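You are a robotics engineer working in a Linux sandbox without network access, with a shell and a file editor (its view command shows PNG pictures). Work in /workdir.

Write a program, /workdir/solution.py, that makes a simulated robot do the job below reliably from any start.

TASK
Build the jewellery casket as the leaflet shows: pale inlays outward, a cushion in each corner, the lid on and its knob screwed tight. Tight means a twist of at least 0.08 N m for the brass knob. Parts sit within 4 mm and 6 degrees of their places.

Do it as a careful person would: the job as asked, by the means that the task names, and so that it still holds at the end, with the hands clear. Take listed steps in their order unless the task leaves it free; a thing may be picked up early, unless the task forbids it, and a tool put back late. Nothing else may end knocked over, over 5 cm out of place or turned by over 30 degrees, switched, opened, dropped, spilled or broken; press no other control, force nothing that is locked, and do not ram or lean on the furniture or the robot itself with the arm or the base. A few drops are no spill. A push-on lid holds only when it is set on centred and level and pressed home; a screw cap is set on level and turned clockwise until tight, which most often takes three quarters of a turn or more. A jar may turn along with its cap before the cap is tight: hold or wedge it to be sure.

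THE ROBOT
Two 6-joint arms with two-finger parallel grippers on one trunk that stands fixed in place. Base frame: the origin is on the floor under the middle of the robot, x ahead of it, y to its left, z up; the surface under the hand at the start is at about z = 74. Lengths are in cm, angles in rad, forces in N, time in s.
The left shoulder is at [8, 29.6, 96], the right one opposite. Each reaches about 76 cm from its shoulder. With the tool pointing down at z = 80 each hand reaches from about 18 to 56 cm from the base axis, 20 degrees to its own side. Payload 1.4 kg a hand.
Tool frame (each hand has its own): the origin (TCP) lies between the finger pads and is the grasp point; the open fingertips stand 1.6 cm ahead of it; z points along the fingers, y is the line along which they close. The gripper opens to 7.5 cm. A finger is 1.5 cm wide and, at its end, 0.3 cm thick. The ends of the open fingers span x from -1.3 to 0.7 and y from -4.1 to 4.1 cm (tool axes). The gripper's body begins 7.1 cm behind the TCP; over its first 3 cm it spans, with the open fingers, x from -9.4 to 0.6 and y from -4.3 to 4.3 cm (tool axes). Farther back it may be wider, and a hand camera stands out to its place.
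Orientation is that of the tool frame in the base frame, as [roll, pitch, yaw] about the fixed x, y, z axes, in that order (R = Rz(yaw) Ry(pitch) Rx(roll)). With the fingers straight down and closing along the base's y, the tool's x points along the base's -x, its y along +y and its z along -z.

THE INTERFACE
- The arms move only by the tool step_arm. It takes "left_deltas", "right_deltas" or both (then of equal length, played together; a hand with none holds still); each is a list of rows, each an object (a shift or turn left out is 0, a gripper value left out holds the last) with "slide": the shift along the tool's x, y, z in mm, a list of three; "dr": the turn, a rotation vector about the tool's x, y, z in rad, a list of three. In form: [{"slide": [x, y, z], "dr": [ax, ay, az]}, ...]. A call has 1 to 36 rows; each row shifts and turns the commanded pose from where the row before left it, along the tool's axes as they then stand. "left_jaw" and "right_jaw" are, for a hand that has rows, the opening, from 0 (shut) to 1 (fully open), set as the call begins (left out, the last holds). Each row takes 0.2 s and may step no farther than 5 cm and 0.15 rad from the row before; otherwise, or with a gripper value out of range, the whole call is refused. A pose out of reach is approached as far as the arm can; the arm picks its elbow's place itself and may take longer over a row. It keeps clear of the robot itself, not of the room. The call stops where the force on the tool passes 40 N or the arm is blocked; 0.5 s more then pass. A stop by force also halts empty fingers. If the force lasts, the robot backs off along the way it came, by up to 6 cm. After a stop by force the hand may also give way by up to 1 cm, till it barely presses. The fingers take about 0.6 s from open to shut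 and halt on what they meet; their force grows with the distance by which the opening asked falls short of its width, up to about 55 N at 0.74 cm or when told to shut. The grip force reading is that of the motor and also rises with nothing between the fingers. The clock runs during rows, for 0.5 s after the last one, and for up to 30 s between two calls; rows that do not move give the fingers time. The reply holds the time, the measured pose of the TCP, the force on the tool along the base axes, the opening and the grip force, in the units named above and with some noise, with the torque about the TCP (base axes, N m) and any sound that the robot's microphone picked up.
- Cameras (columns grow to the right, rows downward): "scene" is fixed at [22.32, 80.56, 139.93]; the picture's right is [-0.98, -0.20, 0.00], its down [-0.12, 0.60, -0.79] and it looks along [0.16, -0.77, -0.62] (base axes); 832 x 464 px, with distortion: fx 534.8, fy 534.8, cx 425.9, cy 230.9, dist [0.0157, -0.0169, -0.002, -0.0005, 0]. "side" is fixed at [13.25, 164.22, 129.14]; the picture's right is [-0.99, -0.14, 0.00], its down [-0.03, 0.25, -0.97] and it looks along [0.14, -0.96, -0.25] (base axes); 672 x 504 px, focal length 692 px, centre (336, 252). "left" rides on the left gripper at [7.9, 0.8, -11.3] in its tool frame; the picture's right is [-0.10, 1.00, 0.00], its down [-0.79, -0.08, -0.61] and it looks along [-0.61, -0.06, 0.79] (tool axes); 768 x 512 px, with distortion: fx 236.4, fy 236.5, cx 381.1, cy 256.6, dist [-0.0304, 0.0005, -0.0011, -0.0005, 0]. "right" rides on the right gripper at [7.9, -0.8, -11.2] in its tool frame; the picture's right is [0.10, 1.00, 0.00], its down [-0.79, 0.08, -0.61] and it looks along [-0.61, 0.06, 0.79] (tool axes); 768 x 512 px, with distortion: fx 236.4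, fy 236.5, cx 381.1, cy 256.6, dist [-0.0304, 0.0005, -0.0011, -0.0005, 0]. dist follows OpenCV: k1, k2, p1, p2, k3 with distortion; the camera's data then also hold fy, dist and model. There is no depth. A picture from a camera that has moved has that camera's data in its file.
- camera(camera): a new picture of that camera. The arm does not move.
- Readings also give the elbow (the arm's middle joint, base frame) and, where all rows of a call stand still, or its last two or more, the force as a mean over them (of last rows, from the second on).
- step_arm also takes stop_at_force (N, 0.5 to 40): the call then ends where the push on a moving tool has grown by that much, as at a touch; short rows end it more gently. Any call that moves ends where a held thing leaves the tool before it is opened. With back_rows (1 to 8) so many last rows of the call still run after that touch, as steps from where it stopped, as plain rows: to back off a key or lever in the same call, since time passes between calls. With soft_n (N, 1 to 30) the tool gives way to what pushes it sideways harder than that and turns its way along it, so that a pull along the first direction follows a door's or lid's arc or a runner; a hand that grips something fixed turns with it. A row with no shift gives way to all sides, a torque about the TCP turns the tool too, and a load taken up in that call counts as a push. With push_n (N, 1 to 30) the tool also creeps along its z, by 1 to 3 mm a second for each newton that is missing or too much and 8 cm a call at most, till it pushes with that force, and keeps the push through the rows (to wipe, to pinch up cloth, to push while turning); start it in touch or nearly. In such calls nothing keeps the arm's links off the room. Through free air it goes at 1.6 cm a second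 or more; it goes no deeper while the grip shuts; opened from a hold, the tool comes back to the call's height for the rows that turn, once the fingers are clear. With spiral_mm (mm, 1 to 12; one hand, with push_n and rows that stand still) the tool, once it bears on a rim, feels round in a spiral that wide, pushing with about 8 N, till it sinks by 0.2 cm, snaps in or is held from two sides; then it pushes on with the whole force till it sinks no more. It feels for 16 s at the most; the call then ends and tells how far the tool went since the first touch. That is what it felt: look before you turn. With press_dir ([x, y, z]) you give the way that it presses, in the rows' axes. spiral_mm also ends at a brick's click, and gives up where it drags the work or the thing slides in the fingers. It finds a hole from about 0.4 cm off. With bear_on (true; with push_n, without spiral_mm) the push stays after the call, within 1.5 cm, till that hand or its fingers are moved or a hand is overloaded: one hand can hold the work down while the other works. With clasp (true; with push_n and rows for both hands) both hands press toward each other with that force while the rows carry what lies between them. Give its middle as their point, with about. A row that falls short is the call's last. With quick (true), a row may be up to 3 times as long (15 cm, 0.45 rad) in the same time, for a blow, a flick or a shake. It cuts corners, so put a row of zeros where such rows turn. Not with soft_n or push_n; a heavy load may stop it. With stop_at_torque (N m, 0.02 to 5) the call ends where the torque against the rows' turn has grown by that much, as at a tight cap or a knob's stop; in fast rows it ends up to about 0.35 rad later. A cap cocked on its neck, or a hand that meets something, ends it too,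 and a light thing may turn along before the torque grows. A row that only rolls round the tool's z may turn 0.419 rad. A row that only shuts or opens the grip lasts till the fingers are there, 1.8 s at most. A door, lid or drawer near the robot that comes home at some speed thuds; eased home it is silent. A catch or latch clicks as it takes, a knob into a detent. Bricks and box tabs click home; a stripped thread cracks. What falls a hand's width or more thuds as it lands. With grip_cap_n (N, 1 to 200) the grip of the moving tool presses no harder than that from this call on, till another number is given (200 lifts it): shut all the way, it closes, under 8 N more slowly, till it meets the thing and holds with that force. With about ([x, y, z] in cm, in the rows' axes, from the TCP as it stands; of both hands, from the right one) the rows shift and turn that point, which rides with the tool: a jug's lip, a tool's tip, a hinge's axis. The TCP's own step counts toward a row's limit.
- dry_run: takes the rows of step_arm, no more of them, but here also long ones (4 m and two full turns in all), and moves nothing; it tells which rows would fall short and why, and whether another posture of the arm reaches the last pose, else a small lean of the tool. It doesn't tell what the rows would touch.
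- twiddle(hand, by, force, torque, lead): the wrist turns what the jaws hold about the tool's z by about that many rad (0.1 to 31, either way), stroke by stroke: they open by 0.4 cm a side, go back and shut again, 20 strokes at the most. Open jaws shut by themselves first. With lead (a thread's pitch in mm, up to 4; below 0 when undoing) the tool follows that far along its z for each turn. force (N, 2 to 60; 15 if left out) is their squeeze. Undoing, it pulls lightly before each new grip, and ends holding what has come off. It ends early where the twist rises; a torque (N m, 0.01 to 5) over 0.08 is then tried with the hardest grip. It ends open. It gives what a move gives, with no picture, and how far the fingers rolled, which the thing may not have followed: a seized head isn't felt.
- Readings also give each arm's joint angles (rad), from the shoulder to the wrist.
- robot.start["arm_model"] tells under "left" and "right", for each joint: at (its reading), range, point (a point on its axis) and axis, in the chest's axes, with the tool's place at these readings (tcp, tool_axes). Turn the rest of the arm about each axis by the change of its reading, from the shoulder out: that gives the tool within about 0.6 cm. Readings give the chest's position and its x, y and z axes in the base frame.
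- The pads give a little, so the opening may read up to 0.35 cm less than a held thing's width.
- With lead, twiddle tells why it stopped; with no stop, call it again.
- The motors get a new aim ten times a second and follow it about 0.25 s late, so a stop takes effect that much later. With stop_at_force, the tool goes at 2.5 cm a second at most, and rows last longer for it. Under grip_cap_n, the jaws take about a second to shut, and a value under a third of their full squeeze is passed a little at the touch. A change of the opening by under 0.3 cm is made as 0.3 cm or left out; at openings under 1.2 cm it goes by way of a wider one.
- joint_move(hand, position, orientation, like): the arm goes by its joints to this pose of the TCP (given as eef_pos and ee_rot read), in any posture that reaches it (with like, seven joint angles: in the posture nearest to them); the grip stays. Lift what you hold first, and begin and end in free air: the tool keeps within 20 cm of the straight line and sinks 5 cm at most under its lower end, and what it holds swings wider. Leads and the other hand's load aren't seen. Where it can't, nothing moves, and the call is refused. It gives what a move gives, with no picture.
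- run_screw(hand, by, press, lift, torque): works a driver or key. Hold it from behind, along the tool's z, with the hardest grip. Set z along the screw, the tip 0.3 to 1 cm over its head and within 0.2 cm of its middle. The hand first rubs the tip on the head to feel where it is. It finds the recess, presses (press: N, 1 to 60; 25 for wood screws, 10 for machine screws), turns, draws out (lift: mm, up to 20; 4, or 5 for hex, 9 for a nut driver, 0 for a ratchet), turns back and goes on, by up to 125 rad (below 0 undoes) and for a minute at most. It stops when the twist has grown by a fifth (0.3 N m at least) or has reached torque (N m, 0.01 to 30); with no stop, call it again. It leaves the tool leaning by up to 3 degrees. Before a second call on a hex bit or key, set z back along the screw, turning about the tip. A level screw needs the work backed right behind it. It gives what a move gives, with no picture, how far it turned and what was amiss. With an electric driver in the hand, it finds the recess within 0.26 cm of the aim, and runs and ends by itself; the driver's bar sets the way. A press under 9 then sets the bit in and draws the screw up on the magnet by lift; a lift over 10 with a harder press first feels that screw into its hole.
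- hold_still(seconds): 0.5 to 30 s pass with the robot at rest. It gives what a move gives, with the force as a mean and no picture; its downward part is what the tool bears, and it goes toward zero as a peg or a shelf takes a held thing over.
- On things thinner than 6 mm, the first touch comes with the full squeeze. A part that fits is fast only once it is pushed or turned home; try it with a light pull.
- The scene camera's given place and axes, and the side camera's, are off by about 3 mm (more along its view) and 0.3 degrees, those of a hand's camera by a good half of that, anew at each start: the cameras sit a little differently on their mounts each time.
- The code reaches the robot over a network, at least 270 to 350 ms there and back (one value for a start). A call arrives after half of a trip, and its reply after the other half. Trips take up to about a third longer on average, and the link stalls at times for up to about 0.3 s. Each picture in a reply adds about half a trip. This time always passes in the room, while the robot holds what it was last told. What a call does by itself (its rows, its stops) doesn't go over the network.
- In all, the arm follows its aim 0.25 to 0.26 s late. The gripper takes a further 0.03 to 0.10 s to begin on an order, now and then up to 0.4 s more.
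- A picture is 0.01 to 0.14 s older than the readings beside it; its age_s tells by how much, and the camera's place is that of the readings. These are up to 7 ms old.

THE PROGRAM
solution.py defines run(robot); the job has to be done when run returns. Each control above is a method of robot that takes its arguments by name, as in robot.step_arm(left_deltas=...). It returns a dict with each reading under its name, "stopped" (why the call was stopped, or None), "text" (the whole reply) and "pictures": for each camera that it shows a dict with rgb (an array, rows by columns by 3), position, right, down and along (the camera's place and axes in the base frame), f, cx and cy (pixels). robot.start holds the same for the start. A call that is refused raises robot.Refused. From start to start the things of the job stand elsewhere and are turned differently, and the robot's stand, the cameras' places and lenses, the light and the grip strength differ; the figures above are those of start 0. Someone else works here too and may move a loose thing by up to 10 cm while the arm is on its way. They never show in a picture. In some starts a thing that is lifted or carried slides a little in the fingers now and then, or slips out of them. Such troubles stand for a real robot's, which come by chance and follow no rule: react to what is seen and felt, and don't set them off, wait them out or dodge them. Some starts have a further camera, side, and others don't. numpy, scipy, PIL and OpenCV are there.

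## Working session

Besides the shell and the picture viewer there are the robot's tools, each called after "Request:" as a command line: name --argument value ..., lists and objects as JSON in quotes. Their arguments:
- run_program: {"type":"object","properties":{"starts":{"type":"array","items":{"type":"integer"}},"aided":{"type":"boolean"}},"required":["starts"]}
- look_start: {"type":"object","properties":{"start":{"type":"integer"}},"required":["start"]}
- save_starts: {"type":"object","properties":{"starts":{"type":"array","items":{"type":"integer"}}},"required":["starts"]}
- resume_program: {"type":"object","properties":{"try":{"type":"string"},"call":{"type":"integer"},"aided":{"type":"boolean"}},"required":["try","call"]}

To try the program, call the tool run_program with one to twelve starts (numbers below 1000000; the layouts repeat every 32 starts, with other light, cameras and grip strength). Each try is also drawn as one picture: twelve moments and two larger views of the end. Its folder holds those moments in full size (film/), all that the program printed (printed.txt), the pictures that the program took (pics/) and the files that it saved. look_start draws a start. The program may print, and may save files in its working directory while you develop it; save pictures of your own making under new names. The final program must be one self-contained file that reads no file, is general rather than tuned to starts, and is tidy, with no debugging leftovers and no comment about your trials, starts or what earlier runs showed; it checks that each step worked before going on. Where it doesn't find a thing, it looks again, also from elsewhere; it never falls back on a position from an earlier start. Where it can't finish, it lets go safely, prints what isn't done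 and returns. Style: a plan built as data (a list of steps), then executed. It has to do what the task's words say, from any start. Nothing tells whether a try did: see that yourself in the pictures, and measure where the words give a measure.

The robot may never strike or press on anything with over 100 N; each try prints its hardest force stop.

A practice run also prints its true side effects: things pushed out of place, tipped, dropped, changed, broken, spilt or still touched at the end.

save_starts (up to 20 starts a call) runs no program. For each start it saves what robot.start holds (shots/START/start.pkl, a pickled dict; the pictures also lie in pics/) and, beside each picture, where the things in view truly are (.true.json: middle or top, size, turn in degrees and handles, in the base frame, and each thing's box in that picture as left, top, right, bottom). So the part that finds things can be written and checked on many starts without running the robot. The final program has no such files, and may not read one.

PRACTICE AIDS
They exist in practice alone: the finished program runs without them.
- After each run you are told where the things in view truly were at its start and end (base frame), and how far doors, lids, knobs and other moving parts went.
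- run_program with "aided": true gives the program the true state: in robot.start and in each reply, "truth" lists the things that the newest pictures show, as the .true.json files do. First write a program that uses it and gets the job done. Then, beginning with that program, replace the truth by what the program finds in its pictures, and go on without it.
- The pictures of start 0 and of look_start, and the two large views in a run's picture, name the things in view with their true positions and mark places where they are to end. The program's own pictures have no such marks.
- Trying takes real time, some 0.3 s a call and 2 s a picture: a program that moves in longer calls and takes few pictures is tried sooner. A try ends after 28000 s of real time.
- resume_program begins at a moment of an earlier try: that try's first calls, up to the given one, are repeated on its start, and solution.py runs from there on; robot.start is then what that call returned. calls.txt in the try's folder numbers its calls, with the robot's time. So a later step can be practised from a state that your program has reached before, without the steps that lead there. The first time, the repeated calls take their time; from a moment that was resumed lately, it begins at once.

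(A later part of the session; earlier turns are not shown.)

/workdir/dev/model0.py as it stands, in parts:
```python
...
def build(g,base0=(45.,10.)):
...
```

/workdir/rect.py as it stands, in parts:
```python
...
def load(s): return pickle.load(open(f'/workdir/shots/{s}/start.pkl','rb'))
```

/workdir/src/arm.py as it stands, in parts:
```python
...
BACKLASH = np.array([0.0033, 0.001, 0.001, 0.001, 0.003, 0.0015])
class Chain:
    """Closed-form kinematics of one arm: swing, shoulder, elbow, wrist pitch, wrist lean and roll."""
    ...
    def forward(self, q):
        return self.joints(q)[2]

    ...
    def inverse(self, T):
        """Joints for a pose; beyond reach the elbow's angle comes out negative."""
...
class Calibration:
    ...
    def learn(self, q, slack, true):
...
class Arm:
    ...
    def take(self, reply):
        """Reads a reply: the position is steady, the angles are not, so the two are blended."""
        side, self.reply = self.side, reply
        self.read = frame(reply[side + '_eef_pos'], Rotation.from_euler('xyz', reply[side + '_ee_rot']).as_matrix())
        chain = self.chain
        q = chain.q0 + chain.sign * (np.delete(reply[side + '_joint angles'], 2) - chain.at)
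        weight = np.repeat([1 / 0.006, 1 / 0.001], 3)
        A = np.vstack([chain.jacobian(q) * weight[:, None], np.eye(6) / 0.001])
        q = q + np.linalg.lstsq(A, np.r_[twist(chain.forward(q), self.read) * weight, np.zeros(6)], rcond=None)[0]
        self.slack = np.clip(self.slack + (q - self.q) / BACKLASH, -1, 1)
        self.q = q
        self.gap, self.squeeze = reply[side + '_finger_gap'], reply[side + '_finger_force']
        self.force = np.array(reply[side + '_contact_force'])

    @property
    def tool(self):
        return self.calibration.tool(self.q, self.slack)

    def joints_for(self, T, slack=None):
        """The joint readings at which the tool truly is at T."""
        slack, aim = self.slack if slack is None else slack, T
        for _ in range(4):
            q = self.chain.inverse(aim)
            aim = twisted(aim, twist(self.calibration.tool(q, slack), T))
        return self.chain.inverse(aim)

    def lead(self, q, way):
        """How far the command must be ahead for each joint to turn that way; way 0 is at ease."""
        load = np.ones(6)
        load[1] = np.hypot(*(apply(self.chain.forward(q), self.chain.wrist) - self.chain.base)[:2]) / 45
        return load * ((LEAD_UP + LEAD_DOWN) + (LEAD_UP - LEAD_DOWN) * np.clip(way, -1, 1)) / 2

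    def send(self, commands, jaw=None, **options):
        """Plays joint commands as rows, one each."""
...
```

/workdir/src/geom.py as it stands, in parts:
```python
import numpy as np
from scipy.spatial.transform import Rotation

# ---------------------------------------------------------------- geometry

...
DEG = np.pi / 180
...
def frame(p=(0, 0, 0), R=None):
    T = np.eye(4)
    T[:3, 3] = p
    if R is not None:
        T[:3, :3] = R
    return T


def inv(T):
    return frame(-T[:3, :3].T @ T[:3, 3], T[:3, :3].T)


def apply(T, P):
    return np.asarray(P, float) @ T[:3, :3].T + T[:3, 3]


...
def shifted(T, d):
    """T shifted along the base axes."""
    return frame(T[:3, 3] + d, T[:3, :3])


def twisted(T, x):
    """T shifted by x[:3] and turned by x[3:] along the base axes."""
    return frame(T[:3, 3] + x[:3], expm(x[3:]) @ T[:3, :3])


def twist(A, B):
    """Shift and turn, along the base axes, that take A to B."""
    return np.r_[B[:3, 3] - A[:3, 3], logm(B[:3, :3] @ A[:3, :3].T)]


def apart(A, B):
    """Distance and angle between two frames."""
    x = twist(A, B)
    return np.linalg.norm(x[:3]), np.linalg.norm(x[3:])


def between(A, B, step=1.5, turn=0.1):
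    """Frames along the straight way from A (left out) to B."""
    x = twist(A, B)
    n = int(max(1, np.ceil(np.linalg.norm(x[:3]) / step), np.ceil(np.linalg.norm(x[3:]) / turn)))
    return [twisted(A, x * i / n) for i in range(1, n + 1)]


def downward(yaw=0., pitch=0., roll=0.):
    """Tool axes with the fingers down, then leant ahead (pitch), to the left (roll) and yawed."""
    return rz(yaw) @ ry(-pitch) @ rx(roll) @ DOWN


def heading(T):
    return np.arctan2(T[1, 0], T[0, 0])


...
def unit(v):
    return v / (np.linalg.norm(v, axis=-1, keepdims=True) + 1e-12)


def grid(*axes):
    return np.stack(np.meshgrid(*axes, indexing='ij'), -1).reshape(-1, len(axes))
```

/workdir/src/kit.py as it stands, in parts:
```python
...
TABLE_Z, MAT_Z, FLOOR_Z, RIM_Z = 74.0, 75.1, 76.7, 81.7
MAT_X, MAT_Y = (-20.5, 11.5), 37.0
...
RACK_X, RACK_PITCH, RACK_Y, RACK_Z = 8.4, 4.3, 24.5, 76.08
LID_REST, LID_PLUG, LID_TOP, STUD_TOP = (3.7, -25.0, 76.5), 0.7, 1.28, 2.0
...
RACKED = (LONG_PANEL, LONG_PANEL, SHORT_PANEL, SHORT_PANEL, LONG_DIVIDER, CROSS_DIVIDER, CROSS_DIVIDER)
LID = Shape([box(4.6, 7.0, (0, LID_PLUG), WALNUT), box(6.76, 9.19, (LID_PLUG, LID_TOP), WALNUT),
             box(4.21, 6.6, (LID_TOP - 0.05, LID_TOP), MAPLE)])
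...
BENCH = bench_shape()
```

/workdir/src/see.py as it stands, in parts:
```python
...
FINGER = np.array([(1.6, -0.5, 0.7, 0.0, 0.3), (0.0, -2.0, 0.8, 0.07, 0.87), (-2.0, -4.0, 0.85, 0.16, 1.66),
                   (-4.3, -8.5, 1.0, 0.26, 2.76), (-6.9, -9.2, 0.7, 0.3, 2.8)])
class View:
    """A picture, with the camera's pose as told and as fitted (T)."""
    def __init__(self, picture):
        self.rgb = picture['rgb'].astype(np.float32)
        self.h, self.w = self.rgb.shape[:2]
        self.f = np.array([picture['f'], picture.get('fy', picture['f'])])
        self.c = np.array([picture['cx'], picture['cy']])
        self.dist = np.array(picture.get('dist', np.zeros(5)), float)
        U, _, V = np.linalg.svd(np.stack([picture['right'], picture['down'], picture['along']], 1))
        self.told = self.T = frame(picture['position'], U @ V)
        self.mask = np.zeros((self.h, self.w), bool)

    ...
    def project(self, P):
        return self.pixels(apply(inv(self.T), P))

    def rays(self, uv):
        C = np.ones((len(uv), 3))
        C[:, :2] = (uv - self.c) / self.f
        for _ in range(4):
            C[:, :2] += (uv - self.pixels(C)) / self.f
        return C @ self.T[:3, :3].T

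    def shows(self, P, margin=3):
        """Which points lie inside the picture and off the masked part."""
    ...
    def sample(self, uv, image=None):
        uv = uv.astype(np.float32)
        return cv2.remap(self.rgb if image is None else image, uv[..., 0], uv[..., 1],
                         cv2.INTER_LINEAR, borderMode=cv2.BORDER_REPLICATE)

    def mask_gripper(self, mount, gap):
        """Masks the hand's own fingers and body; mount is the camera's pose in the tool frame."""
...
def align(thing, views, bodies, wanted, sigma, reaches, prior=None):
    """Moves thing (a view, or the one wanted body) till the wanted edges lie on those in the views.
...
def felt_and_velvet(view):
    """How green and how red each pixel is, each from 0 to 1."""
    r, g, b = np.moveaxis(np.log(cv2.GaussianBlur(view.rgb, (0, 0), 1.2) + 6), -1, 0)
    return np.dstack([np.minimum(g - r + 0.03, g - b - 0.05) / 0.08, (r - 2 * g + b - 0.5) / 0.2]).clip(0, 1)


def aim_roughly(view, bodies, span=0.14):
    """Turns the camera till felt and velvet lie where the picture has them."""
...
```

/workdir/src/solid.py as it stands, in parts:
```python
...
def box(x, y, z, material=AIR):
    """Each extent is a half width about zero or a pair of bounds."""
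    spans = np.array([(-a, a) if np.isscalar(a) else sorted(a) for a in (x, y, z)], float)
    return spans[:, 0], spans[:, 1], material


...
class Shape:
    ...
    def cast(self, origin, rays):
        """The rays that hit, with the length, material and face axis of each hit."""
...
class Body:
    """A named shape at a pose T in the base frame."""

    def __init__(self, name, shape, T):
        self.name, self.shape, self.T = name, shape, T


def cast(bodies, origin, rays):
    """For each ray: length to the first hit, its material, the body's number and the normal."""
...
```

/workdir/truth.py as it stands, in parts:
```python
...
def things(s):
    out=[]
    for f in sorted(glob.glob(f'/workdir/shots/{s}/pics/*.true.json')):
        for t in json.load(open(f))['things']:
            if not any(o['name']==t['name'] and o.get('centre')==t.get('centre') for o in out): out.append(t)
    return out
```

```bash
cd /workdir && cat dev/rig.py dev/dbg.py solution.py truth.py rect.py crop.py
```

```text
from dbg import *
class Spy:
    """Logs every call."""
    def __init__(s,robot): s._r=robot; s.start=robot.start; s.Refused=robot.Refused; s.log=[]
    def __getattr__(s,n):
        f=getattr(s._r,n)
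        def g(**k):
            r=f(**k); s.log.append((n,k,r)); return r
        return g
def notes(r): return [l for l in r['text'].split('\n') if not l.startswith(('time_s','left','right','chest'))]
class Rig:
    def __init__(s,robot,base):
        s.robot=Spy(robot); s.arm={h:Arm(s.robot,h) for h in('left','right')}; s.B=kit_bodies(*base); s.S=s.B[0].T; s.held={}; s.n=0
        s.mount={h:inv(a.chain.forward(a.q))@View(robot.start['pictures'][h]).told for h,a in s.arm.items()}
    def go(s,h,*Ts,step=1.5,ease=True,quiet=False,**k):
        a=s.arm[h]; T=a.tool; q=a.q; cs=[]; slack=a.slack; Ws=[]
        for G in Ts: Ws+=between(T,G,step); T=G
        P=([a.tool]+Ws)[-2]
        if apart(P,T)[0]>.5 or apart(P,T)[1]>.03: Ws[-1:]=[twisted(P,twist(P,T)*f) for f in (.7,.92,1)]
        way=np.zeros(6)
        for W in Ws:
            d=a.joints_for(W,slack)-q; n=a.joints_for(W,np.clip(slack+d/BACKLASH,-1,1)); slack=np.clip(slack+(n-q)/BACKLASH,-1,1)
            assert n[2]>.25 and (n>a.chain.limits[:,0]+.03).all() and (n<a.chain.limits[:,1]-.03).all(),n
            way=np.clip(way+(n-q)/.002,-1,1); cs.append(n+a.lead(n,way)); q=n
        r=a.send(cs+([cs[-1],q+a.lead(q,.5*way)] if ease else []),**k)
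        if not quiet: print('go',h,'err',twist(Ts[-1],a.tool),'gap',((a.command-a.q)*1e3).round(),'F',a.force,r['stopped'],notes(r))
        assert not r['stopped']
    def still(s,h,n=3,**k):
        a=s.arm[h]; r=a.send([a.command]*n,**k); print('still',k,a.tool[:3,3],'jaw',a.gap,a.squeeze,'F',a.force,r['stopped'],notes(r))
    def look(s,h):
        a=s.arm[h]; v=View(s.robot.camera(camera=h)['pictures'][h]); m=s.mount[h]; q=a.chain.inverse(v.told@inv(m)); late=(q-a.q)*1e3; a.slack=np.clip(a.slack+(q-a.q)/BACKLASH,-1,1); a.q=q; v.mask_gripper(m,a.gap); v.T=a.tool@m; T0=a.tool; n=len(a.calibration.sights)
        if h in s.held: s.held[h][0].T=a.tool@s.held[h][1]
        fixed=[b for b in s.B if all(b is not x[0] for x in s.held.values())]
        if not n: aim_roughly(v,s.B)
        r=align(v,[v],s.B,fixed,[1,1,1,.1,.1,.1],(24,12,6,3,2) if n<4 else (8,4,2))
        if r[0]>.5: a.calibration.learn(a.q,a.slack,v.T@inv(m))
        print('look',h,round(float(r[0]),2),int(r[1]),twist(T0,a.tool)*[10,10,10,57,57,57],'late',late.round(1)); v.tool=v.T@inv(m); return v
    def fit_held(s,h,v,sigma,name=None):
        b,G=s.held[h]; b.T=v.tool@G; r=align(b,[v],s.B,[b],sigma,(6,3,2)); G2=inv(v.tool)@b.T
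        print('held',round(float(r[0]),2),int(r[1]),'moved (tool axes)',twist(G,G2)); s.held[h]=(b,G2); s.snap(v,b,name)
    def snap(s,v,b,name=None,w=160):
        s.n+=1; cv2.imwrite(f'z{s.n:02d}_{name or ""}.png',zoom(v,s.B,[b,s.B[0]],apply(b.T,(0,0,2)),w,mask=False))
    def jac(s,h,G):
        a=s.arm[h]; J=a.chain.jacobian(a.q); J[:3]+=np.cross(J[3:].T,(a.tool@G)[:3,3]-a.tool[:3,3]).T; return J
    def nudge(s,h,goal,G,tol=.03,tries=14,dz=None,arm=0):
        """dz: height of the plane below goal at which the shoulder's arc is to meet the goal's x,y"""
        a=s.arm[h]; use=[0,3,4,5]; es=[]
        for i in range(tries):
            e=twist(a.tool@G,goal); J=s.jac(h,G)
            if dz is not None: e[:2]-=J[:2,1]/J[2,1]*(e[2]-dz)
            es.append(round(float(np.hypot(*e[:2]))*10,2)); assert es[-1]<12
            if np.hypot(*e[:2])<tol and abs(e[5])*arm<tol*.7: break
            W=np.array([1/.01,1/.01,1/.3,1/.02,1/.02,max(50,arm*100)]); d=np.zeros(6)
            d[use]=np.linalg.lstsq(np.vstack([J[:,use]*W[:,None],np.diag([1/.002,1/.01,1/.01,1/.01])]),np.r_[e*W,0,0,0,0],rcond=None)[0]
            c=a.command.copy(); lead=a.lead(a.q,np.sign(d)); g=c-a.q; play=(np.sign(d)-a.slack)*BACKLASH*(1,0,0,0,1,1)
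            for j in range(6):
                if abs(d[j])>.0007: c[j]=a.q[j]+d[j]*.9+play[j]*.5+(g[j] if g[j]/lead[j]>.85 else .85*lead[j])
                elif j not in use: c[j]=a.q[j]+a.lead(a.q,0)[j]
            a.send([c])
        print('  nudged',es,e)
    def save(s): pickle.dump(dict(log=s.robot.log,start=s.robot.start),open('log.pkl','wb'))
import sys; sys.path.insert(0,'/workdir/src')
from see import *
from arm import *
import pickle
np.set_printoptions(precision=3,suppress=True,linewidth=200)
def draw(view,bodies,wanted=None,s=2,mask=True,room=.3,col=(255,255,0)):
    im=cv2.resize((255*(view.rgb/255)**.65).astype(np.uint8),None,fx=s,fy=s,interpolation=cv2.INTER_CUBIC)[...,::-1].copy()
    P,_,_=visible_edges(view,bodies,wanted or bodies,room)
    for p in view.project(P): cv2.circle(im,tuple(np.round(((p+.5)*s-.5)*16).astype(int)),11,col,-1,cv2.LINE_AA,4)
    if mask:
        cs,_=cv2.findContours(cv2.resize(view.mask.astype(np.uint8),None,fx=s,fy=s,interpolation=cv2.INTER_NEAREST),cv2.RETR_LIST,cv2.CHAIN_APPROX_NONE); cv2.drawContours(im,cs,-1,(0,0,255),1)
    return im
def zoom(view,bodies,wanted,P,w=120,W=480,**k):
    s=max(1,round(W/w)); im=draw(view,bodies,wanted,s,**k); c=(view.project(np.array(P,float))+.5)*s
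    return cv2.warpAffine(im,np.array([[1,0,W/2-int(c[0])],[0,1,W/2-int(c[1])]],float),(W,W))
def tile(ims,cols,out='/workdir/v/a.png'):
    ims=list(ims)+[ims[0]*0]*(-len(ims)%cols)
    cv2.imwrite(out,np.vstack([np.hstack(ims[i:i+cols]) for i in range(0,len(ims),cols)]))
def kit_bodies(bx,by):
    S=frame((bx,by,0))
    return [Body('bench',BENCH,S)]+[Body(f'r{k}',s,S@frame((RACK_X-k*RACK_PITCH,RACK_Y,MAT_Z))) for k,s in enumerate(RACKED)]+[Body('lid',LID,S@frame(LID_REST))]
import sys; sys.path.insert(0,'/workdir/dev')
from rig import *
KP=np.array([80,80,80,10,10,10.])
def run(robot):
    g=Rig(robot,(45,10))
    try: job(g)
    finally: g.save()
def job(g):
    h='left'; a=g.arm[h]
    posts=[Body('post',POST,frame((x,y,z),rz(w*DEG))) for x,y,z,w in [(26.6,26.7,75.1,-94),(22.3,26.8,74,-10),(40.5,25.8,75.1,7)]]; g.B+=posts
    g.go('right',frame((28,-35,98),downward()),step=3)
    for p,yaw,pitch in (((40,15,90),0,5),((40,12,86),.9,0),((38,22,88),-.6,10),((30,25,90),0,0)):
        g.go(h,frame(p,downward(yaw,pitch*DEG)),step=3); g.look(h)
    def pick(b,T,jaw,sigma):
        g.go(h,shifted(T,8*Z),step=3,jaw=jaw); g.go(h,shifted(T,3*Z)); v=g.look(h); T0=b.T
        print('thing',align(b,[v],g.B,[b],sigma,(6,3,2)),twist(T0,b.T)); g.snap(v,b,'before',240)
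        T=frame(apply(b.T@inv(T0),T[:3,3]),T[:3,:3])
        g.go(h,T,step=1); g.nudge(h,T,np.eye(4),.08); v=g.look(h)
        g.still(h,4,jaw=0); v=g.look(h); g.held[h]=(b,inv(a.tool)@b.T); g.fit_held(h,v,[.1,.1,.02,.02,.02,.05],'gripped')
        g.go(h,shifted(a.tool,1.5*Z),shifted(T,7*Z)); v=g.look(h); g.fit_held(h,v,[.1,.1,.02,.02,.02,.05],'lifted'); print('grip',g.held[h][1])
    def put(b,seat,depth,jaw,arm=0):
        rim=shifted(seat,depth*Z); G=g.held[h][1]
        show=lambda t: print('   ',t,twist(rim,a.tool@G)*[10,10,10,57,57,57],'gap',((a.command-a.q)*1e3).round(),'F',a.force,notes(a.reply))
        def land(extra):
            J=g.jac(h,G); dz=-twist(a.tool@G,rim)[2]; c=a.command.copy(); c0=a.q[1]+a.lead(a.q,1)[1]; c1=c0+(dz+extra)/-J[2,1]
            keep=a.lead(a.q,0); c=np.where(np.arange(6)==1,c,a.q+keep+.6*(c-a.q-keep)); cs=[]
            for x in np.linspace(c0,c1,5): c=c.copy(); c[1]=x; cs.append(c)
            a.send(cs)
        g.go(h,shifted(rim,(6 if depth<2 else 1.5)*Z)@inv(G),step=3)
        for k in range(6):
            hover=shifted(rim,.4*Z); J=g.jac(h,G)
            g.go(h,shifted(hover,np.r_[J[:2,1]/J[2,1]*.4,0])@inv(G),step=.5); v=g.look(h)
            g.nudge(h,hover,G,.03,dz=.4,arm=arm); v=g.look(h); g.nudge(h,hover,G,.035,dz=.4,arm=arm); show('hover')
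            land(.6); show('landed'); v=g.look(h); show('seen'); g.snap(v,b,'landed',240)
            if twist(rim,a.tool@G)[2]<-.05: break
            g.go(h,shifted(a.tool,.8*Z),step=.3)
        else: assert 0
        g.go(h,seat@frame((0,0,-.3))@inv(G),step=.3,ease=False); show('down'); v=g.look(h); show('seen')
        assert twist(rim,a.tool@G)[2]<-.5
        c0=a.command
        for F in (5,10,15,22):
            J=g.jac(h,G); c=c0+(-F*J[2]/100)/KP*(1,1,1,.3,0,0); c1=a.command; a.send([c1+(c-c1)*x for x in (.3,.6,1)]); show(f'press {F}')
        v=g.look(h); show('seen'); c1=a.command; a.send([c1+(c0-c1)*x for x in (.3,.6,1)]); show('eased'); v=g.look(h); show('seen')
        g.go(h,shifted(a.tool,.5*Z),step=.1,ease=False); show('pulled'); v=g.look(h); show('seen')
        g.go(h,seat@frame((0,0,-.3))@inv(G),step=.2,ease=False); show('down')
        a.send([a.q+a.lead(a.q,0)]); g.still(h,4,jaw=jaw); g.held.pop(h); b.T=seat
        g.go(h,shifted(a.tool,5*Z)); v=g.look(h); print('thing',align(b,[v],g.B,[b],[.05,.05,.2,.05,.05,.1],(6,3,2)),twist(seat,b.T)*[10,10,10,57,57,57]); g.snap(v,b,'left',240); b.T=seat
    for b,gy,corner in [(posts[0],-4,2),(posts[1],-10,1)]:
        print('======== post')
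        pick(b,frame(apply(b.T,(0,0,POST_TALL-1.5)),downward(gy*DEG))if corner==2 else frame(apply(b.T,(0,0,POST_TALL-1.5)),downward(-100*DEG)),3.2,[.3,.3,.01,.002,.002,.1])
        sx,sy=CORNERS[corner]; put(b,g.S@frame((sx*HOLE_X,sy*HOLE_Y,FLOOR_Z-TENON_TALL),rz(corner*np.pi/2)),TENON_TALL,3.2)
    print('======== panel')
    b=g.B[2]; g.go(h,frame((42,28,90),downward(-90*DEG)),step=3)
    pick(b,frame(apply(b.T,(0,0,PANEL_TALL-.5)),downward(-90*DEG)),2.4,[.05,.05,.01,.002,.05,.005])
    put(b,g.S@frame((-HOLE_X,0,FLOOR_Z)),5,2.4,7.4)
import json,glob
def things(s):
    out=[]
    for f in sorted(glob.glob(f'/workdir/shots/{s}/pics/*.true.json')):
        for t in json.load(open(f))['things']:
            if not any(o['name']==t['name'] and o.get('centre')==t.get('centre') for o in out): out.append(t)
    return out
import numpy as np, cv2, pickle
def proj(c,P):
    P=np.asarray(P,float); d=P-np.array(c['position'])
    z=d@np.array(c['along']); x=d@np.array(c['right'])/z; y=d@np.array(c['down'])/z
    if 'dist' in c:
        k1,k2,p1,p2,k3=c['dist']; r2=x*x+y*y; f=1+k1*r2+k2*r2*r2+k3*r2**3
        x,y=x*f+2*p1*x*y+p2*(r2+2*x*x), y*f+p1*(r2+2*y*y)+2*p2*x*y
    return np.stack([c['f']*x+c['cx'],c.get('fy',c['f'])*y+c['cy']],-1)
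def ortho(c,x0,x1,y0,y1,z,s=10,rgb=None):
    xs=np.arange(x1,x0,-1/s); ys=np.arange(y1,y0,-1/s)
    X,Y=np.meshgrid(xs,ys,indexing='ij')
    uv=proj(c,np.stack([X,Y,np.full_like(X,z)],-1)).astype(np.float32)
    return cv2.remap(c['rgb'] if rgb is None else rgb,uv[...,0],uv[...,1],cv2.INTER_CUBIC)
def load(s): return pickle.load(open(f'/workdir/shots/{s}/start.pkl','rb'))
import cv2,sys,numpy as np
def sheet(items,out='v/a.png',W=480,H=360,cols=4,gamma=0.6):
    ims=[]
    for f,cx,cy,w in items:
        im=cv2.imread(f) if isinstance(f,str) else f[...,::-1]
        s=W/w; M=np.array([[s,0,W/2-s*cx],[0,s,H/2-s*cy]])
        c=cv2.warpAffine(np.ascontiguousarray(im),M,(W,H),flags=cv2.INTER_CUBIC)
        ims.append((255*(c/255.)**gamma).astype(np.uint8))
    ims+=[ims[0]*0]*(-len(ims)%cols)
    cv2.imwrite(out,np.vstack([np.hstack(ims[i:i+cols]) for i in range(0,len(ims),cols)]))
```

View /workdir/shots/0/pics/000_scene.png

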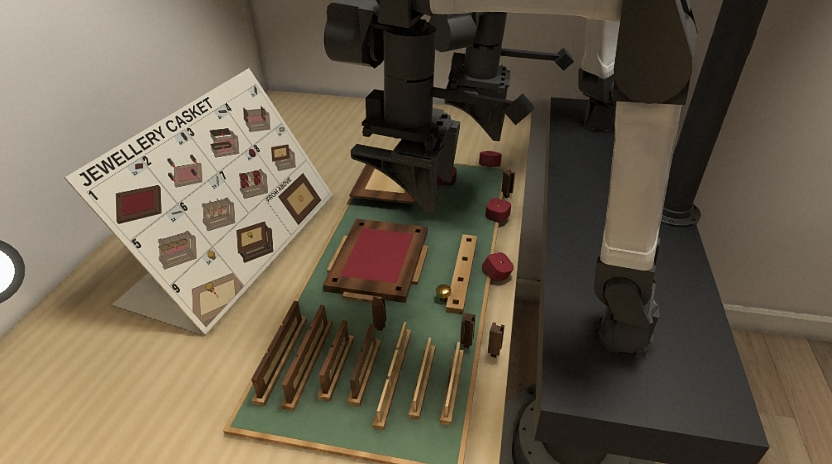

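```bash
cd /workdir && ls shots/0/pics && cat > t4.py <<'E'
import sys; sys.path.insert(0,'dev')
from dbg import *
from rect import load
from truth import things
S=load(0); V={k:View(p) for k,p in S['pictures'].items()}
def tri(a,b):
    A=np.zeros((3,3));y=np.zeros(3)
    for v,p in ((V['side'],a),(V['scene'],b)):
        d=unit(v.rays(np.array([p],float))[0]); M=np.eye(3)-np.outer(d,d); A+=M; y+=M@v.T[:3,3]
    return np.linalg.solve(A,y)
for a,b in [((101,213),(66,177)),((199,184),(249,68)),((251,285),(332,197)),((170,336),(206,333)),((412,319),(541,411)),((421,223),(551,98)),((545,324),(768,446))]:
    P=tri(a,b); print(P,V['side'].project(P),V['scene'].project(P))
for p in [(408,245),(376,503)]:
    d=V['side'].rays(np.array([p],float))[0]; o=V['side'].T[:3,3]; print(o+d*(74-o[2])/d[2])
for t in things(0): print({k:v for k,v in t.items() if k!='box'})
for s in range(32):
    S=load(s); print(s,np.round(S['pictures']['scene']['position']),S['left_eef_pos'],S['right_eef_pos'],S['chest position'])
E
python t4.py | cut -c1-220
```

```text
000_left.json
000_left.png
000_left.true.json
000_right.json
000_right.png
000_right.true.json
000_scene.json
000_scene.png
000_scene.true.json
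000_side.json
000_side.png
000_side.true.json
[ 82.153  29.739 100.913] [100.903 212.904] [ 66.202 177.128]
[ 74.8   -10.475 101.22 ] [198.042 183.239] [250.489  69.053]
[61.294 -9.909 73.944] [250.449 284.805] [332.699 197.23 ]
[67.851 31.584 74.839] [170.294 336.142] [205.568 332.854]
[16.334 42.614 85.3  ] [411.814 319.026] [541.304 411.001]
[ 16.666 -47.159  84.494] [420.908 223.023] [551.12   97.977]
[-7.711 42.442 85.605] [546.002 323.517] [765.989 446.267]
[ 20.928 -60.868  74.   ]
[19.319 83.556 74.   ]
{'name': 'corner post', 'centre': [40.5, 25.8, 78.2], 'size': [1.8, 1.8, 6.2], 'yaw': 7.0, 'tilt': 0, 'foot_top_z': [75.1, 81.3]}
{'name': 'corner post', 'centre': [26.6, 26.7, 78.2], 'size': [1.8, 1.8, 6.2], 'yaw': -94.0, 'tilt': 0, 'foot_top_z': [75.1, 81.4]}
{'name': 'corner post', 'centre': [22.3, 26.8, 77.1], 'size': [1.8, 1.8, 6.2], 'yaw': -10.0, 'tilt': 0, 'foot_top_z': [74.0, 80.3]}
{'name': 'corner post', 'centre': [23.7, -16.6, 77.1], 'size': [1.8, 1.8, 6.2], 'yaw': -48.0, 'tilt': 0, 'foot_top_z': [74.0, 80.3]}
{'name': 'long side panel', 'centre': [53.4, 34.5, 77.6], 'size': [14.9, 0.7, 5.0], 'yaw': -90.0, 'tilt': 0, 'foot_top_z': [75.1, 80.1]}
{'name': 'long side panel', 'centre': [49.1, 34.5, 77.6], 'size': [14.9, 0.7, 5.0], 'yaw': -90.0, 'tilt': 0, 'foot_top_z': [75.1, 80.1]}
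{'name': 'short end panel', 'centre': [44.8, 34.5, 77.6], 'size': [10.1, 0.7, 5.0], 'yaw': -90.0, 'tilt': 0, 'foot_top_z': [75.1, 80.1]}
{'name': 'short end panel', 'centre': [40.5, 34.5, 77.6], 'size': [10.1, 0.7, 5.0], 'yaw': -90.0, 'tilt': 0, 'foot_top_z': [75.1, 80.1]}
{'name': 'long divider', 'centre': [36.2, 34.5, 76.8], 'size': [15.8, 0.4, 3.4], 'yaw': -90.0, 'tilt': 0, 'foot_top_z': [75.1, 78.5]}
{'name': 'cross divider', 'centre': [31.9, 34.5, 76.8], 'size': [11.0, 0.4, 3.4], 'yaw': -90.0, 'tilt': 0, 'foot_top_z': [75.1, 78.5]}
{'name': 'cross divider', 'centre': [27.6, 34.5, 76.8], 'size': [11.0, 0.4, 3.4], 'yaw': -90.0, 'tilt': 0, 'foot_top_z': [75.1, 78.5]}
{'name': 'red velvet cushion', 'centre': [37.4, -18.9, 76.5], 'size': [4.3, 4.3, 2.8], 'yaw': 177.0, 'tilt': 0, 'foot_top_z': [75.1, 77.9]}
{'name': 'red velvet cushion', 'centre': [28.7, -28.7, 76.0], 'size': [4.3, 4.3, 2.8], 'yaw': 53.0, 'tilt': 18, 'foot_top_z': [73.8, 78.3]}
{'name': 'red velvet cushion', 'centre': [25.0, -7.8, 76.5], 'size': [4.3, 4.3, 2.8], 'yaw': 69.0, 'tilt': 0, 'foot_top_z': [75.1, 77.9]}
{'name': 'red velvet cushion', 'centre': [23.4, 8.8, 76.2], 'size': [4.3, 4.3, 2.8], 'yaw': 131.0, 'tilt': 23, 'foot_top_z': [73.7, 78.6]}
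{'name': 'casket lid', 'centre': [48.7, -15.0, 77.5], 'size': [18.4, 13.6, 2.0], 'yaw': -90.0, 'tilt': 0, 'foot_top_z': [76.5, 78.5]}
0 [ 22.  81. 140.] [31.63, 24.16, 102.2] [26.38, -6.93, 96.73] [0.0, 0.01, 96.0]
1 [ 76. -64. 158.] [28.96, 41.61, 96.63] [30.54, -25.02, 101.34] [-0.01, -0.0, 96.02]
2 [ 64. -47. 160.] [32.4, 22.29, 96.6] [26.61, -6.53, 96.77] [0.0, -0.01, 96.01]
3 [ 71.  62. 143.] [28.27, 18.15, 101.82] [26.65, -6.28, 96.67] [-0.01, 0.02, 96.0]
4 [ 71. -49. 164.] [25.64, 47.17, 96.4] [29.96, -14.67, 96.81] [0.0, 0.02, 96.01]
5 [ 70.  70. 147.] [28.33, 42.75, 96.71] [34.18, -25.3, 96.74] [0.0, -0.0, 96.0]
6 [ 66.  64. 157.] [26.64, 45.97, 101.05] [29.4, -15.62, 96.73] [0.01, -0.01, 96.01]
7 [ 28.  97. 181.] [34.37, 19.52, 96.72] [31.91, -8.67, 96.86] [-0.01, 0.0, 95.98]
8 [ 60.  75. 148.] [27.6, 44.84, 100.59] [29.74, -14.73, 102.65] [-0.01, -0.01, 96.0]
9 [ 12.  41. 163.] [31.51, 11.52, 96.84] [28.17, -18.01, 100.83] [-0.0, -0.01, 96.01]
10 [ 80. -64. 160.] [28.01, 43.28, 96.48] [29.6, -15.37, 96.73] [-0.03, 0.02, 96.0]
11 [ 35.  65. 161.] [26.89, 45.42, 101.17] [29.67, -15.11, 96.75] [-0.01, -0.0, 96.02]
12 [ 71.  41. 158.] [26.63, 6.8, 96.89] [32.87, -21.58, 96.73] [-0.01, -0.0, 96.0]
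13 [ 41.  65. 159.] [29.35, 40.71, 96.56] [31.94, -23.06, 96.73] [-0.01, -0.0, 96.0]
14 [ 13.  98. 167.] [36.37, 24.23, 96.83] [31.47, -10.29, 96.86] [-0.01, -0.0, 96.01]
15 [ 60.  56. 164.] [28.82, 41.55, 96.42] [33.53, -20.7, 98.86] [0.01, 0.0, 96.01]
16 [ 77. -43. 160.] [31.05, 12.03, 96.77] [30.38, -13.32, 96.85] [-0.02, -0.01, 96.01]
17 [ 68.  58. 156.] [28.19, 43.82, 101.64] [28.52, -17.17, 101.41] [-0.0, 0.0, 96.02]
18 [ 97. -65. 145.] [29.11, 41.26, 96.5] [31.73, -23.4, 99.97] [0.01, -0.0, 95.99]
19 [ 87.  64. 145.] [29.54, 41.25, 96.42] [31.03, -24.36, 101.64] [-0.01, -0.0, 96.02]
20 [  9.  50. 166.] [27.94, 43.92, 99.07] [28.8, -16.77, 101.18] [-0.0, -0.01, 95.97]
21 [ 57.  53. 166.] [26.43, 45.91, 96.49] [29.73, -15.12, 100.95] [-0.01, 0.02, 96.0]
22 [ 16.  84. 136.] [33.55, 21.05, 96.78] [26.84, -4.36, 96.81] [-0.01, 0.01, 96.01]
23 [ 77. -41. 164.] [33.81, 20.64, 96.79] [31.36, -11.37, 96.75] [0.01, 0.0, 96.0]
24 [-15. -24. 166.] [32.45, 23.04, 96.68] [30.6, -30.05, 96.28] [-0.01, 0.01, 96.0]
25 [ 20.  67. 162.] [22.84, 50.03, 96.58] [28.67, -41.94, 96.4] [-0.01, 0.0, 96.0]
26 [ -0.  73. 135.] [31.79, 10.58, 96.85] [31.23, -10.99, 96.83] [0.0, 0.01, 96.0]
27 [ 58.  75. 151.] [25.08, 48.08, 102.76] [26.5, -6.26, 96.82] [0.01, -0.01, 96.0]
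28 [ 77. -34. 167.] [25.23, 10.01, 102.49] [30.7, -12.65, 96.78] [0.01, 0.0, 96.01]
29 [ 41.  76. 149.] [26.24, 46.21, 100.91] [30.06, -14.03, 96.74] [-0.0, -0.01, 95.98]
30 [ 77.  75. 143.] [24.17, 48.84, 102.6] [31.73, -10.27, 96.83] [-0.0, -0.0, 96.03]
31 [ 52.  63. 163.] [25.72, 46.58, 96.68] [31.28, -11.81, 99.68] [-0.0, -0.0, 96.0]
```

```bash
cd /workdir
cat > src/find.py <<'E'
from see import *

# ---------------------------------------------------------------- finding things


def kit_as_laid_out(S):
    """The bench at S with the panels and dividers in their rack and the lid on its rest."""
    names = ('long panel',) * 2 + ('short panel',) * 2 + ('long divider',) + ('cross divider',) * 2
    racked = [Body(name, shape, S @ frame((RACK_X - k * RACK_PITCH, RACK_Y, MAT_Z)))
              for k, (name, shape) in enumerate(zip(names, RACKED))]
    return [Body('bench', BENCH, S), *racked, Body('lid', LID, S @ frame(LID_REST))]


def find_bench(view):
    """The bench frame as a fixed camera sees it, or None."""
    ground = np.c_[grid(np.arange(-26, 18, 1.5), np.arange(-42, 43, 1.5))]
    length, mat, _, _ = cast(kit_as_laid_out(np.eye(4)), 1e3 * Z, np.c_[ground, np.full(len(ground), MAT_Z - 1e3)])
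    P = np.c_[ground, 1e3 + length * (MAT_Z - 1e3)]
    want = np.stack([np.select([mat == FELT, mat == TABLE], [1, -1], -0.3),
                     np.select([mat == VELVET, mat == WALNUT], [6, -3], 0)], 1)
    maps = cv2.GaussianBlur(felt_and_velvet(view), (0, 0), 2)
    maps = np.pad(maps[1:-1, 1:-1], ((1, 1), (1, 1), (0, 0))).astype(np.float32)

    def pose(x):
        return frame((x[0], x[1], 0), rz(x[2]))

    def score(x):
        return (view.sample(view.project(apply(pose(x), P))[None], maps)[0] * want).sum()

    best = max(grid(np.arange(30, 72, 2.5), np.arange(-25, 26, 2.5), (-0.15, 0, 0.15)), key=score)
    for step in (1, 0.5, 0.2):
        best = max(best + grid(*[np.arange(-2, 3) * step * unit_ for unit_ in (1, 1, 0.04)]), key=score)
    bodies = kit_as_laid_out(pose(best))
    view.T = view.told
    share, count = align(view, [view], bodies, bodies, [1, 1, 1, 0.01, 0.01, 0.01], (10, 6, 3, 2))
    S = view.told @ inv(view.T) @ pose(best)
    eye = view.told[:3, 3]
    centre = eye + (apply(S, MAT_Z * Z) - eye) * (MAT_Z - eye[2]) / (apply(S, MAT_Z * Z) - eye)[2]
    return pose((*centre[:2], heading(S))), share, count
E
cat > t4.py <<'E'
import sys,time; sys.path.insert(0,'dev')
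from dbg import *
from find import *
from rect import load
from truth import things
for s in range(32):
    S=load(s); v=View(S['pictures']['scene']); t=time.time(); B,sh,n=find_bench(v); th=things(s)
    lid=[x for x in th if x['name']=='casket lid'][0]['centre']
    print(s,(B[:2,3]-lid[:2]-(-3.7,25)).round(2),round(heading(B)/DEG,2),round(sh,2),n,round(time.time()-t,1),set(x['yaw'] for x in th if 'panel' in x['name'] or 'divider' in x['name'] or 'lid' in x['name']))
S=load(0); c=Chain(S['arm_model']['left'],np.array(S['chest position'])); print(c.base,c.offset,c.links,c.wrist,c.limits)
E
python t4.py
```

```text
0 [ 0.53 -0.49] 0.35 0.84 1230 0.5 {-90.0}
1 [-0.68  0.9 ] 0.17 0.77 709 0.4 {-90.0}
2 [0.27 0.77] -0.08 0.64 704 0.4 {-90.0}
3 [-0.03 -0.55] 0.2 0.81 1068 0.4 {-90.0}
4 [-0.21 -0.21] 0.35 0.75 697 0.4 {-90.0}
5 [0.4  0.14] -0.13 0.87 1219 0.4 {-90.0}
6 [-0.32  0.27] -0.13 0.82 1096 0.4 {-90.0}
7 [-0.6 -0.1] -0.05 0.78 950 0.4 {-90.0}
8 [0.43 0.5 ] 0.08 0.85 1186 0.4 {-90.0}
9 [0.19 1.32] 0.05 0.65 786 0.4 {-90.0}
10 [-0.09  0.43] 0.17 0.79 719 0.4 {-90.0}
11 [-0.39 -0.24] 0.02 0.81 970 0.4 {-90.0}
12 [-0.05  0.19] -0.0 0.76 759 0.4 {-90.0}
13 [-0.21 -0.08] -0.03 0.79 1080 0.4 {-90.0}
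14 [ 0.03 -0.45] -0.21 0.81 1034 0.4 {-90.0}
15 [ 0.15 -0.5 ] -0.14 0.82 962 0.4 {-90.0}
16 [0.31 0.37] 0.0 0.74 698 0.4 {-90.0}
17 [0.62 0.08] -0.07 0.83 1074 0.4 {-90.0}
18 [-0.41 -0.33] 0.08 0.77 774 0.4 {-90.0}
19 [-0.3   0.06] -0.25 0.81 1167 0.4 {-90.0}
20 [-0.58 -0.27] -0.26 0.9 1226 0.4 {-90.0}
21 [-0.27 -0.68] 0.14 0.79 940 0.4 {-90.0}
22 [0.41 0.83] 0.18 0.87 1285 0.4 {-90.0}
23 [ 0.34 -0.04] -0.14 0.69 609 0.4 {-90.0}
24 [-0.29  0.18] -0.03 0.72 700 0.4 {-90.0}
25 [-0.03 -0.03] -0.07 0.93 1171 0.4 {-90.0}
26 [0.37 0.11] -0.06 0.87 1347 0.4 {-90.0}
27 [0.34 0.29] 0.3 0.81 1073 0.4 {-90.0}
28 [0.35 0.15] -0.18 0.66 705 0.5 {-90.0}
29 [0.03 0.15] -0.13 0.84 1136 0.4 {-90.0}
30 [-0.03  0.32] 0.08 0.86 1224 0.4 {-90.0}
31 [-0.61  0.19] -0.25 0.82 1151 0.5 {-90.0}
[ 6.   30.01 96.  ] 2.000399960007998 [26.405 25.219  7.397] [ -4.399  -0.006 -16.636] [[-3.019  2.583]
 [-1.536  2.06 ]
 [-0.205  2.814]
 [-1.296  1.776]
 [-1.536  1.536]
 [-2.06   2.059]]
```

```bash
cd /workdir && cat > src/room.py <<'E'
from find import *
from arm import *

# ---------------------------------------------------------------- room for the hand

SAFE_Z = 83.3
# The gripper's plate, its body, the camera and the camera's bracket, in the tool frame.
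HOUSING = np.array([box((-9.4, 0.8), 5, (-10.1, -5.7))[:2], box((-8.4, 0.8), 4, (-20, -10))[:2],
                    box((5.7, 10.1), 3, (-13.5, -9.1))[:2], box((0, 8), 2, (-13, -10.5))[:2]])
PLATFORM = np.vstack([grid((16.5, 14, 11.5, 9, 6.5), np.arange(-46, 47, 1.5), (85.3,)),
                      grid((16.5,), np.arange(-46, 47, 1.5), np.arange(75, 85, 1.5))])


def hand_corners(gap):
    """The outermost points of the hand, in the tool frame."""
    fingers = [grid(s[1:3], side * (gap / 2 + s[3:]), s[:1]) for s in FINGER for side in (-1, 1)]
    return np.vstack(fingers + [grid(*bounds.T) for bounds in HOUSING])


def outside(excess):
    """Signed distance from a box, given how far points lie beyond it along each axis."""
    return np.linalg.norm(np.maximum(excess, 0), axis=-1) + np.minimum(excess.max(-1), 0)


def hand_distance(P, shut, wide):
    """How far points in the tool frame are from the hand while its gap goes from shut to wide."""
    x, y, z = P[:, 0], np.abs(P[:, 1]), P[:, 2]
    least, most, inner, outer = (np.interp(-z, -FINGER[:, 0], column) for column in FINGER.T[1:])
    excess = np.stack([np.maximum(0.7 * (least - x), x - most), np.maximum(z - FINGER[0, 0], FINGER[-1, 0] - z),
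                       np.maximum(shut / 2 + inner - y, y - wide / 2 - outer)], 1)
    housing = np.maximum(HOUSING[:, :1] - P, P - HOUSING[:, 1:])
    return np.minimum(outside(excess), 0.6 * outside(housing).min(0))


class World:
    """What is known of the bench and of the things on it."""

    def __init__(self, S):
        self.S, self.bodies, self.views = S, kit_as_laid_out(S), []

    def named(self, name):
        return [b for b in self.bodies if b.name == name]

    def ground(self, P):
        """Height of the table, the mat or the casket's base under points."""
        x, y, _ = apply(inv(self.S), P).T
        on_mat = (x > MAT_X[0]) & (x < MAT_X[1]) & (np.abs(y) < MAT_Y)
        return np.select([(np.abs(x) < 7.2) & (np.abs(y) < 9.6), on_mat], [FLOOR_Z, MAT_Z], TABLE_Z)

    def cloud(self, about, without=(), within=17):
        """Points on whatever stands near a place."""
        P = np.vstack([PLATFORM] + [apply(b.T, b.shape.P) for b in self.bodies if b not in without])
        return P[(np.linalg.norm(P[:, :2] - about[:2], axis=1) < within) & (P[:, 2] > TABLE_Z + 0.5)]

    def room(self, T, shut, wide, cloud):
        """The least distance of the hand from things as it comes straight down to T, and from the ground."""
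        corners = apply(T, hand_corners(wide))
        cloud = cloud[cloud[:, 2] > corners[:, 2].min() - 1.2]
        P = np.vstack([apply(inv(T), cloud[cloud[:, 2] - lift > corners[:, 2].min() - 1.2] - lift * Z)
                       for lift in (0, 1.2, 2.4, 3.6, 5)])
        return hand_distance(P, shut, wide).min(initial=1.2), (corners[:, 2] - self.ground(corners)).min()
E
cat > src/hand.py <<'E'
from room import *

# ---------------------------------------------------------------- a hand that sees where it is


class Trouble(Exception):
    """A step went wrong in a way that calls for a new look and another attempt."""


class Hand(Arm):
    """An arm with its camera and what it holds (held, at grip in the tool frame)."""

    def __init__(self, robot, side, world):
        super().__init__(robot, side)
        self.world, self.held, self.grip = world, None, None
        self.sense, self.way = 1 if side == 'left' else -1, np.zeros(6)
        self.pairs = [(self.chain.forward(self.q), View(robot.start['pictures'][side]).told)]
        self.mount = inv(self.pairs[0][0]) @ self.pairs[0][1]

    def reaches(self, q, margin=0.04):
        limits = self.chain.limits
        return q[2] > 0.2 + 2 * margin and (q > limits[:, 0] + margin).all() and (q < limits[:, 1] - margin).all()

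    def lowest(self, T):
        """Height of the lowest point of the hand and what it holds."""
        P = hand_corners(self.gap)
        if self.held:
            P = np.vstack([P, apply(self.grip, grid(*self.held.shape.bounds.T))])
        return apply(T, P)[:, 2].min()

    def raised(self, T, height=SAFE_Z):
        return shifted(T, max(0, height - self.lowest(T)) * Z)

    def follow(self, poses, ease=True, **options):
        """Takes the tool through true poses, one row each, leading every joint by its friction."""
        q, slack, way, commands = self.q, self.slack, np.zeros(6), []
        last = ([self.tool] + poses)[-2]
        if (np.array(apart(last, poses[-1])) > (0.5, 0.03)).any():
            poses = poses[:-1] + [twisted(last, twist(last, poses[-1]) * f) for f in (0.7, 0.92, 1)]
        for T in poses:
            new = self.joints_for(T, np.clip(slack + (self.joints_for(T, slack) - q) / BACKLASH, -1, 1))
            if not self.reaches(new, 0.01):
                raise Trouble(f'the {self.side} arm cannot reach that far')
            slack, way = np.clip(slack + (new - q) / BACKLASH, -1, 1), np.clip(way + (new - q) / 0.002, -1, 1)
            q = new
            commands.append(q + self.lead(q, way))
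        if ease:
            commands += [commands[-1], q + self.lead(q, 0.5 * way)]
        self.play(commands, **options)
        note('follow', self.side, len(poses), 'q err', (self.q - q) * 1e3, 'way', way, 'F', self.force, q=q, got=self.q, way=way)  # dev

    def play(self, commands, **options):
        stopped = self.send(commands, **options)['stopped']
        if stopped:
            raise Trouble(f'the {self.side} arm was stopped: {stopped}')

    def go(self, *goals, step=1.5, **options):
        """Moves the tool along straight lines."""
        poses = [self.tool]
        for goal in goals:
            poses += between(poses[-1], goal, step)
        self.follow(poses[1:], **options)

    def travel(self, goal, height=SAFE_Z, **options):
        """Moves the tool up, across above everything on the table, and down to the goal."""
        here = self.tool
        A, B = self.raised(here, height), self.raised(goal, height)
        a, b = self.joints_for(A), self.joints_for(B)
        n = int(max(apart(A, B)[0] / 3, np.abs(b - a).max() / 0.11)) + 2
        across = [self.raised(self.calibration.tool(a + (b - a) * f, self.slack), height)
                  for f in np.interp(np.arange(1, n), (0, 1, n - 1, n), (0, 0.4 / n, 1 - 0.4 / n, 1))]
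        up = between(here, A, 1.2) if A[2, 3] > here[2, 3] else []
        down = between(B, goal, 1.2) if B[2, 3] > goal[2, 3] else []
        self.follow(up + across + [B] + down, **options)

    def catch_up(self, told):
        """Takes in a slip of the joints since the last reading, which the camera's told place shows."""
        self.pairs.append((self.chain.forward(self.q), told))
        A = np.array([np.hstack([T[:3, :3], np.eye(3)]) for T, _ in self.pairs])
        y = np.array([C[:3, 3] - apply(T, self.mount[:3, 3]) for T, C in self.pairs])
        weight = np.ones(len(y))
        for _ in range(3):
            x = np.linalg.solve(np.einsum('n,nij,nik', weight, A, A) + 0.01 * np.eye(6),
                                np.einsum('n,nij,ni', weight, A, y))
            miss = y - A @ x
            weight = 1 / (1 + (miss ** 2).sum(1) / 0.04 ** 2)
        note('catch', self.side, x, miss[-1])  # dev
        if len(y) > 5 and np.linalg.norm(miss[-1]) > 0.07:
            self.pairs.pop()
            self.turn_to(self.chain.inverse(shifted(told, -x[3:]) @ inv(moved_by(self.mount, x[:3]))))

    def look(self, learn=True):
        """Takes a picture and finds from the bench in it where the tool truly is."""
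        world = self.world
        view = View(self.robot.camera(camera=self.side)['pictures'][self.side])
        self.catch_up(view.told)
        view.mask_gripper(self.mount, self.gap)
        guess = self.tool
        if self.held:
            self.held.T = guess @ self.grip
        firm = [b for b in world.bodies if b.firm]
        sights = len(self.calibration.sights)
        for rough in (False, True) if sights > 1 else (True,):
            view.T = guess @ self.mount
            if rough:
                aim_roughly(view, world.bodies)
            sigma = [1, 1, 1, 0.1, 0.1, 0.1] if rough or sights < 4 else [0.4, 0.4, 0.4, 0.02, 0.02, 0.02]
            share, count = align(view, [view], world.bodies, firm, sigma, (24, 12, 6, 3, 2) if rough else (10, 5, 3, 2))
            view.sure = share > 0.5 and count > 60
            if view.sure:
                break
        if not view.sure:
            view.T = guess @ self.mount
        view.tool = view.T @ inv(self.mount)
        if view.sure and learn:
            self.calibration.learn(self.q, self.slack, view.tool)
        note('look', self.side, round(share, 2), count, twist(guess, view.tool) * MM, view=view)  # dev
        world.views.append(view)
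        return view
E
python - <<'E'
import re
p='/workdir/src/arm.py'; s=open(p).read()
s=s.replace("""        q = q + np.linalg.lstsq(A, np.r_[twist(chain.forward(q), self.read) * weight, np.zeros(6)], rcond=None)[0]
        self.slack = np.clip(self.slack + (q - self.q) / BACKLASH, -1, 1)
        self.q = q
""","""        miss = np.r_[twist(chain.forward(q), self.read) * weight, np.zeros(6)]
        self.turn_to(q + np.linalg.lstsq(A, miss, rcond=None)[0])
""").replace("""    @property
    def tool(self):""","""    def turn_to(self, q):
        self.q, self.slack = q, np.clip(self.slack + (q - self.q) / BACKLASH, -1, 1)

    @property
    def tool(self):""")
open(p,'w').write(s)
p='/workdir/src/hand.py'; s=open(p).read()
s=s.replace("moved_by(self.mount, x[:3])","shifted(self.mount, x[:3])"); open(p,'w').write(s)
p='/workdir/src/solid.py'; s=open(p).read()
s=s.replace('''    """A named shape at a pose T in the base frame."""

    def __init__(self, name, shape, T):
        self.name, self.shape, self.T = name, shape, T''','''    """A named shape at a pose T in the base frame; a firm one may serve as a landmark."""

    def __init__(self, name, shape, T, firm=False):
        self.name, self.shape, self.T, self.firm = name, shape, T, firm'''); open(p,'w').write(s)
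p='/workdir/src/find.py'; s=open(p).read()
s=s.replace("RACK_Y, MAT_Z)))","RACK_Y, MAT_Z)), True)").replace("BENCH, S), *racked, Body('lid', LID, S @ frame(LID_REST))","BENCH, S, True), *racked, Body('lid', LID, S @ frame(LID_REST), True)"); open(p,'w').write(s)
p='/workdir/src/geom.py'; s=open(p).read()
s=s.replace("from scipy.spatial.transform import Rotation\n","from scipy.spatial.transform import Rotation\nfrom devtools import *  # dev\n"); open(p,'w').write(s)
E
cat > src/devtools.py <<'E'
"""Development only: logging. Lines that end in '# dev' are stripped by build.py."""
import numpy as np, pickle, time
np.set_printoptions(precision=2,suppress=True,linewidth=200)
MM=np.array([10,10,10,57.3,57.3,57.3])
NOTES=[]; STATE=dict(calls=0,quiet=False)
def note(*a,**k):
    if 'view' in k:
        v=k.pop('view'); k['pic']=v.picture; k['T']=v.T.copy(); k['mask']=np.packbits(v.mask)
    NOTES.append((STATE['calls'],a,k))
    if not STATE['quiet']: print(f"[{STATE['calls']}]",*[round(float(x),3) if isinstance(x,(float,np.floating)) else x for x in a])
class Spy:
    def __init__(s,robot): s._r=robot; s.start=robot.start; s.Refused=robot.Refused; s.log=[]
    def __getattr__(s,n):
        if n.startswith('__'): raise AttributeError(n)
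        f=getattr(s._r,n)
        def g(**k):
            STATE['calls']+=1; r=f(**k); s.log.append((n,k,{a:b for a,b in r.items() if a!='pictures'}))
            t=[l for l in r['text'].split('\n') if not l.startswith(('time_s','left','right','chest'))]
            if n!='camera' and t: note('TEXT',t)
            return r
        return g
    def save(s): pickle.dump(dict(log=s.log,start=s.start,notes=NOTES),open('log.pkl','wb'))
E
sed -i "s/        self.rgb = picture\['rgb'\].astype(np.float32)/        self.picture = picture  # dev\n&/" src/see.py
cat > solution.py <<'E'
import sys; sys.path.insert(0,'/workdir/src')
from hand import *
def run(robot):
    robot=Spy(robot)
    try: job(robot)
    finally: robot.save()
def job(robot):
    S,share,count=find_bench(View(robot.start['pictures']['scene'])); W=World(S); bx,by=S[:2,3]
    H=[Hand(robot,s,W) for s in('left','right')]
    park=lambda h: h.travel(frame((27,h.sense*47,100),downward(h.sense*.3)),90)
    for h in H: park(h)
    v=View(robot.camera(camera='scene')['pictures']['scene']); r=align(v,[v],W.bodies,W.bodies,[1,1,1,.01,.01,.01],(10,6,3,2)); note('scene',r,view=v)
    for h in H:
        s=h.sense
        for x,y,z,yaw,pitch in ((-14,22,98,0,0),(-9,24,93,-75,0),(-14,4,94,15,10),(-6,2,92,-60,5)):
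            h.travel(frame((np.clip(bx+x,30,46),by+s*y,z),downward(s*yaw*DEG,pitch*DEG)),88); h.look()
        park(h)
E
```

```text
(no output)
```

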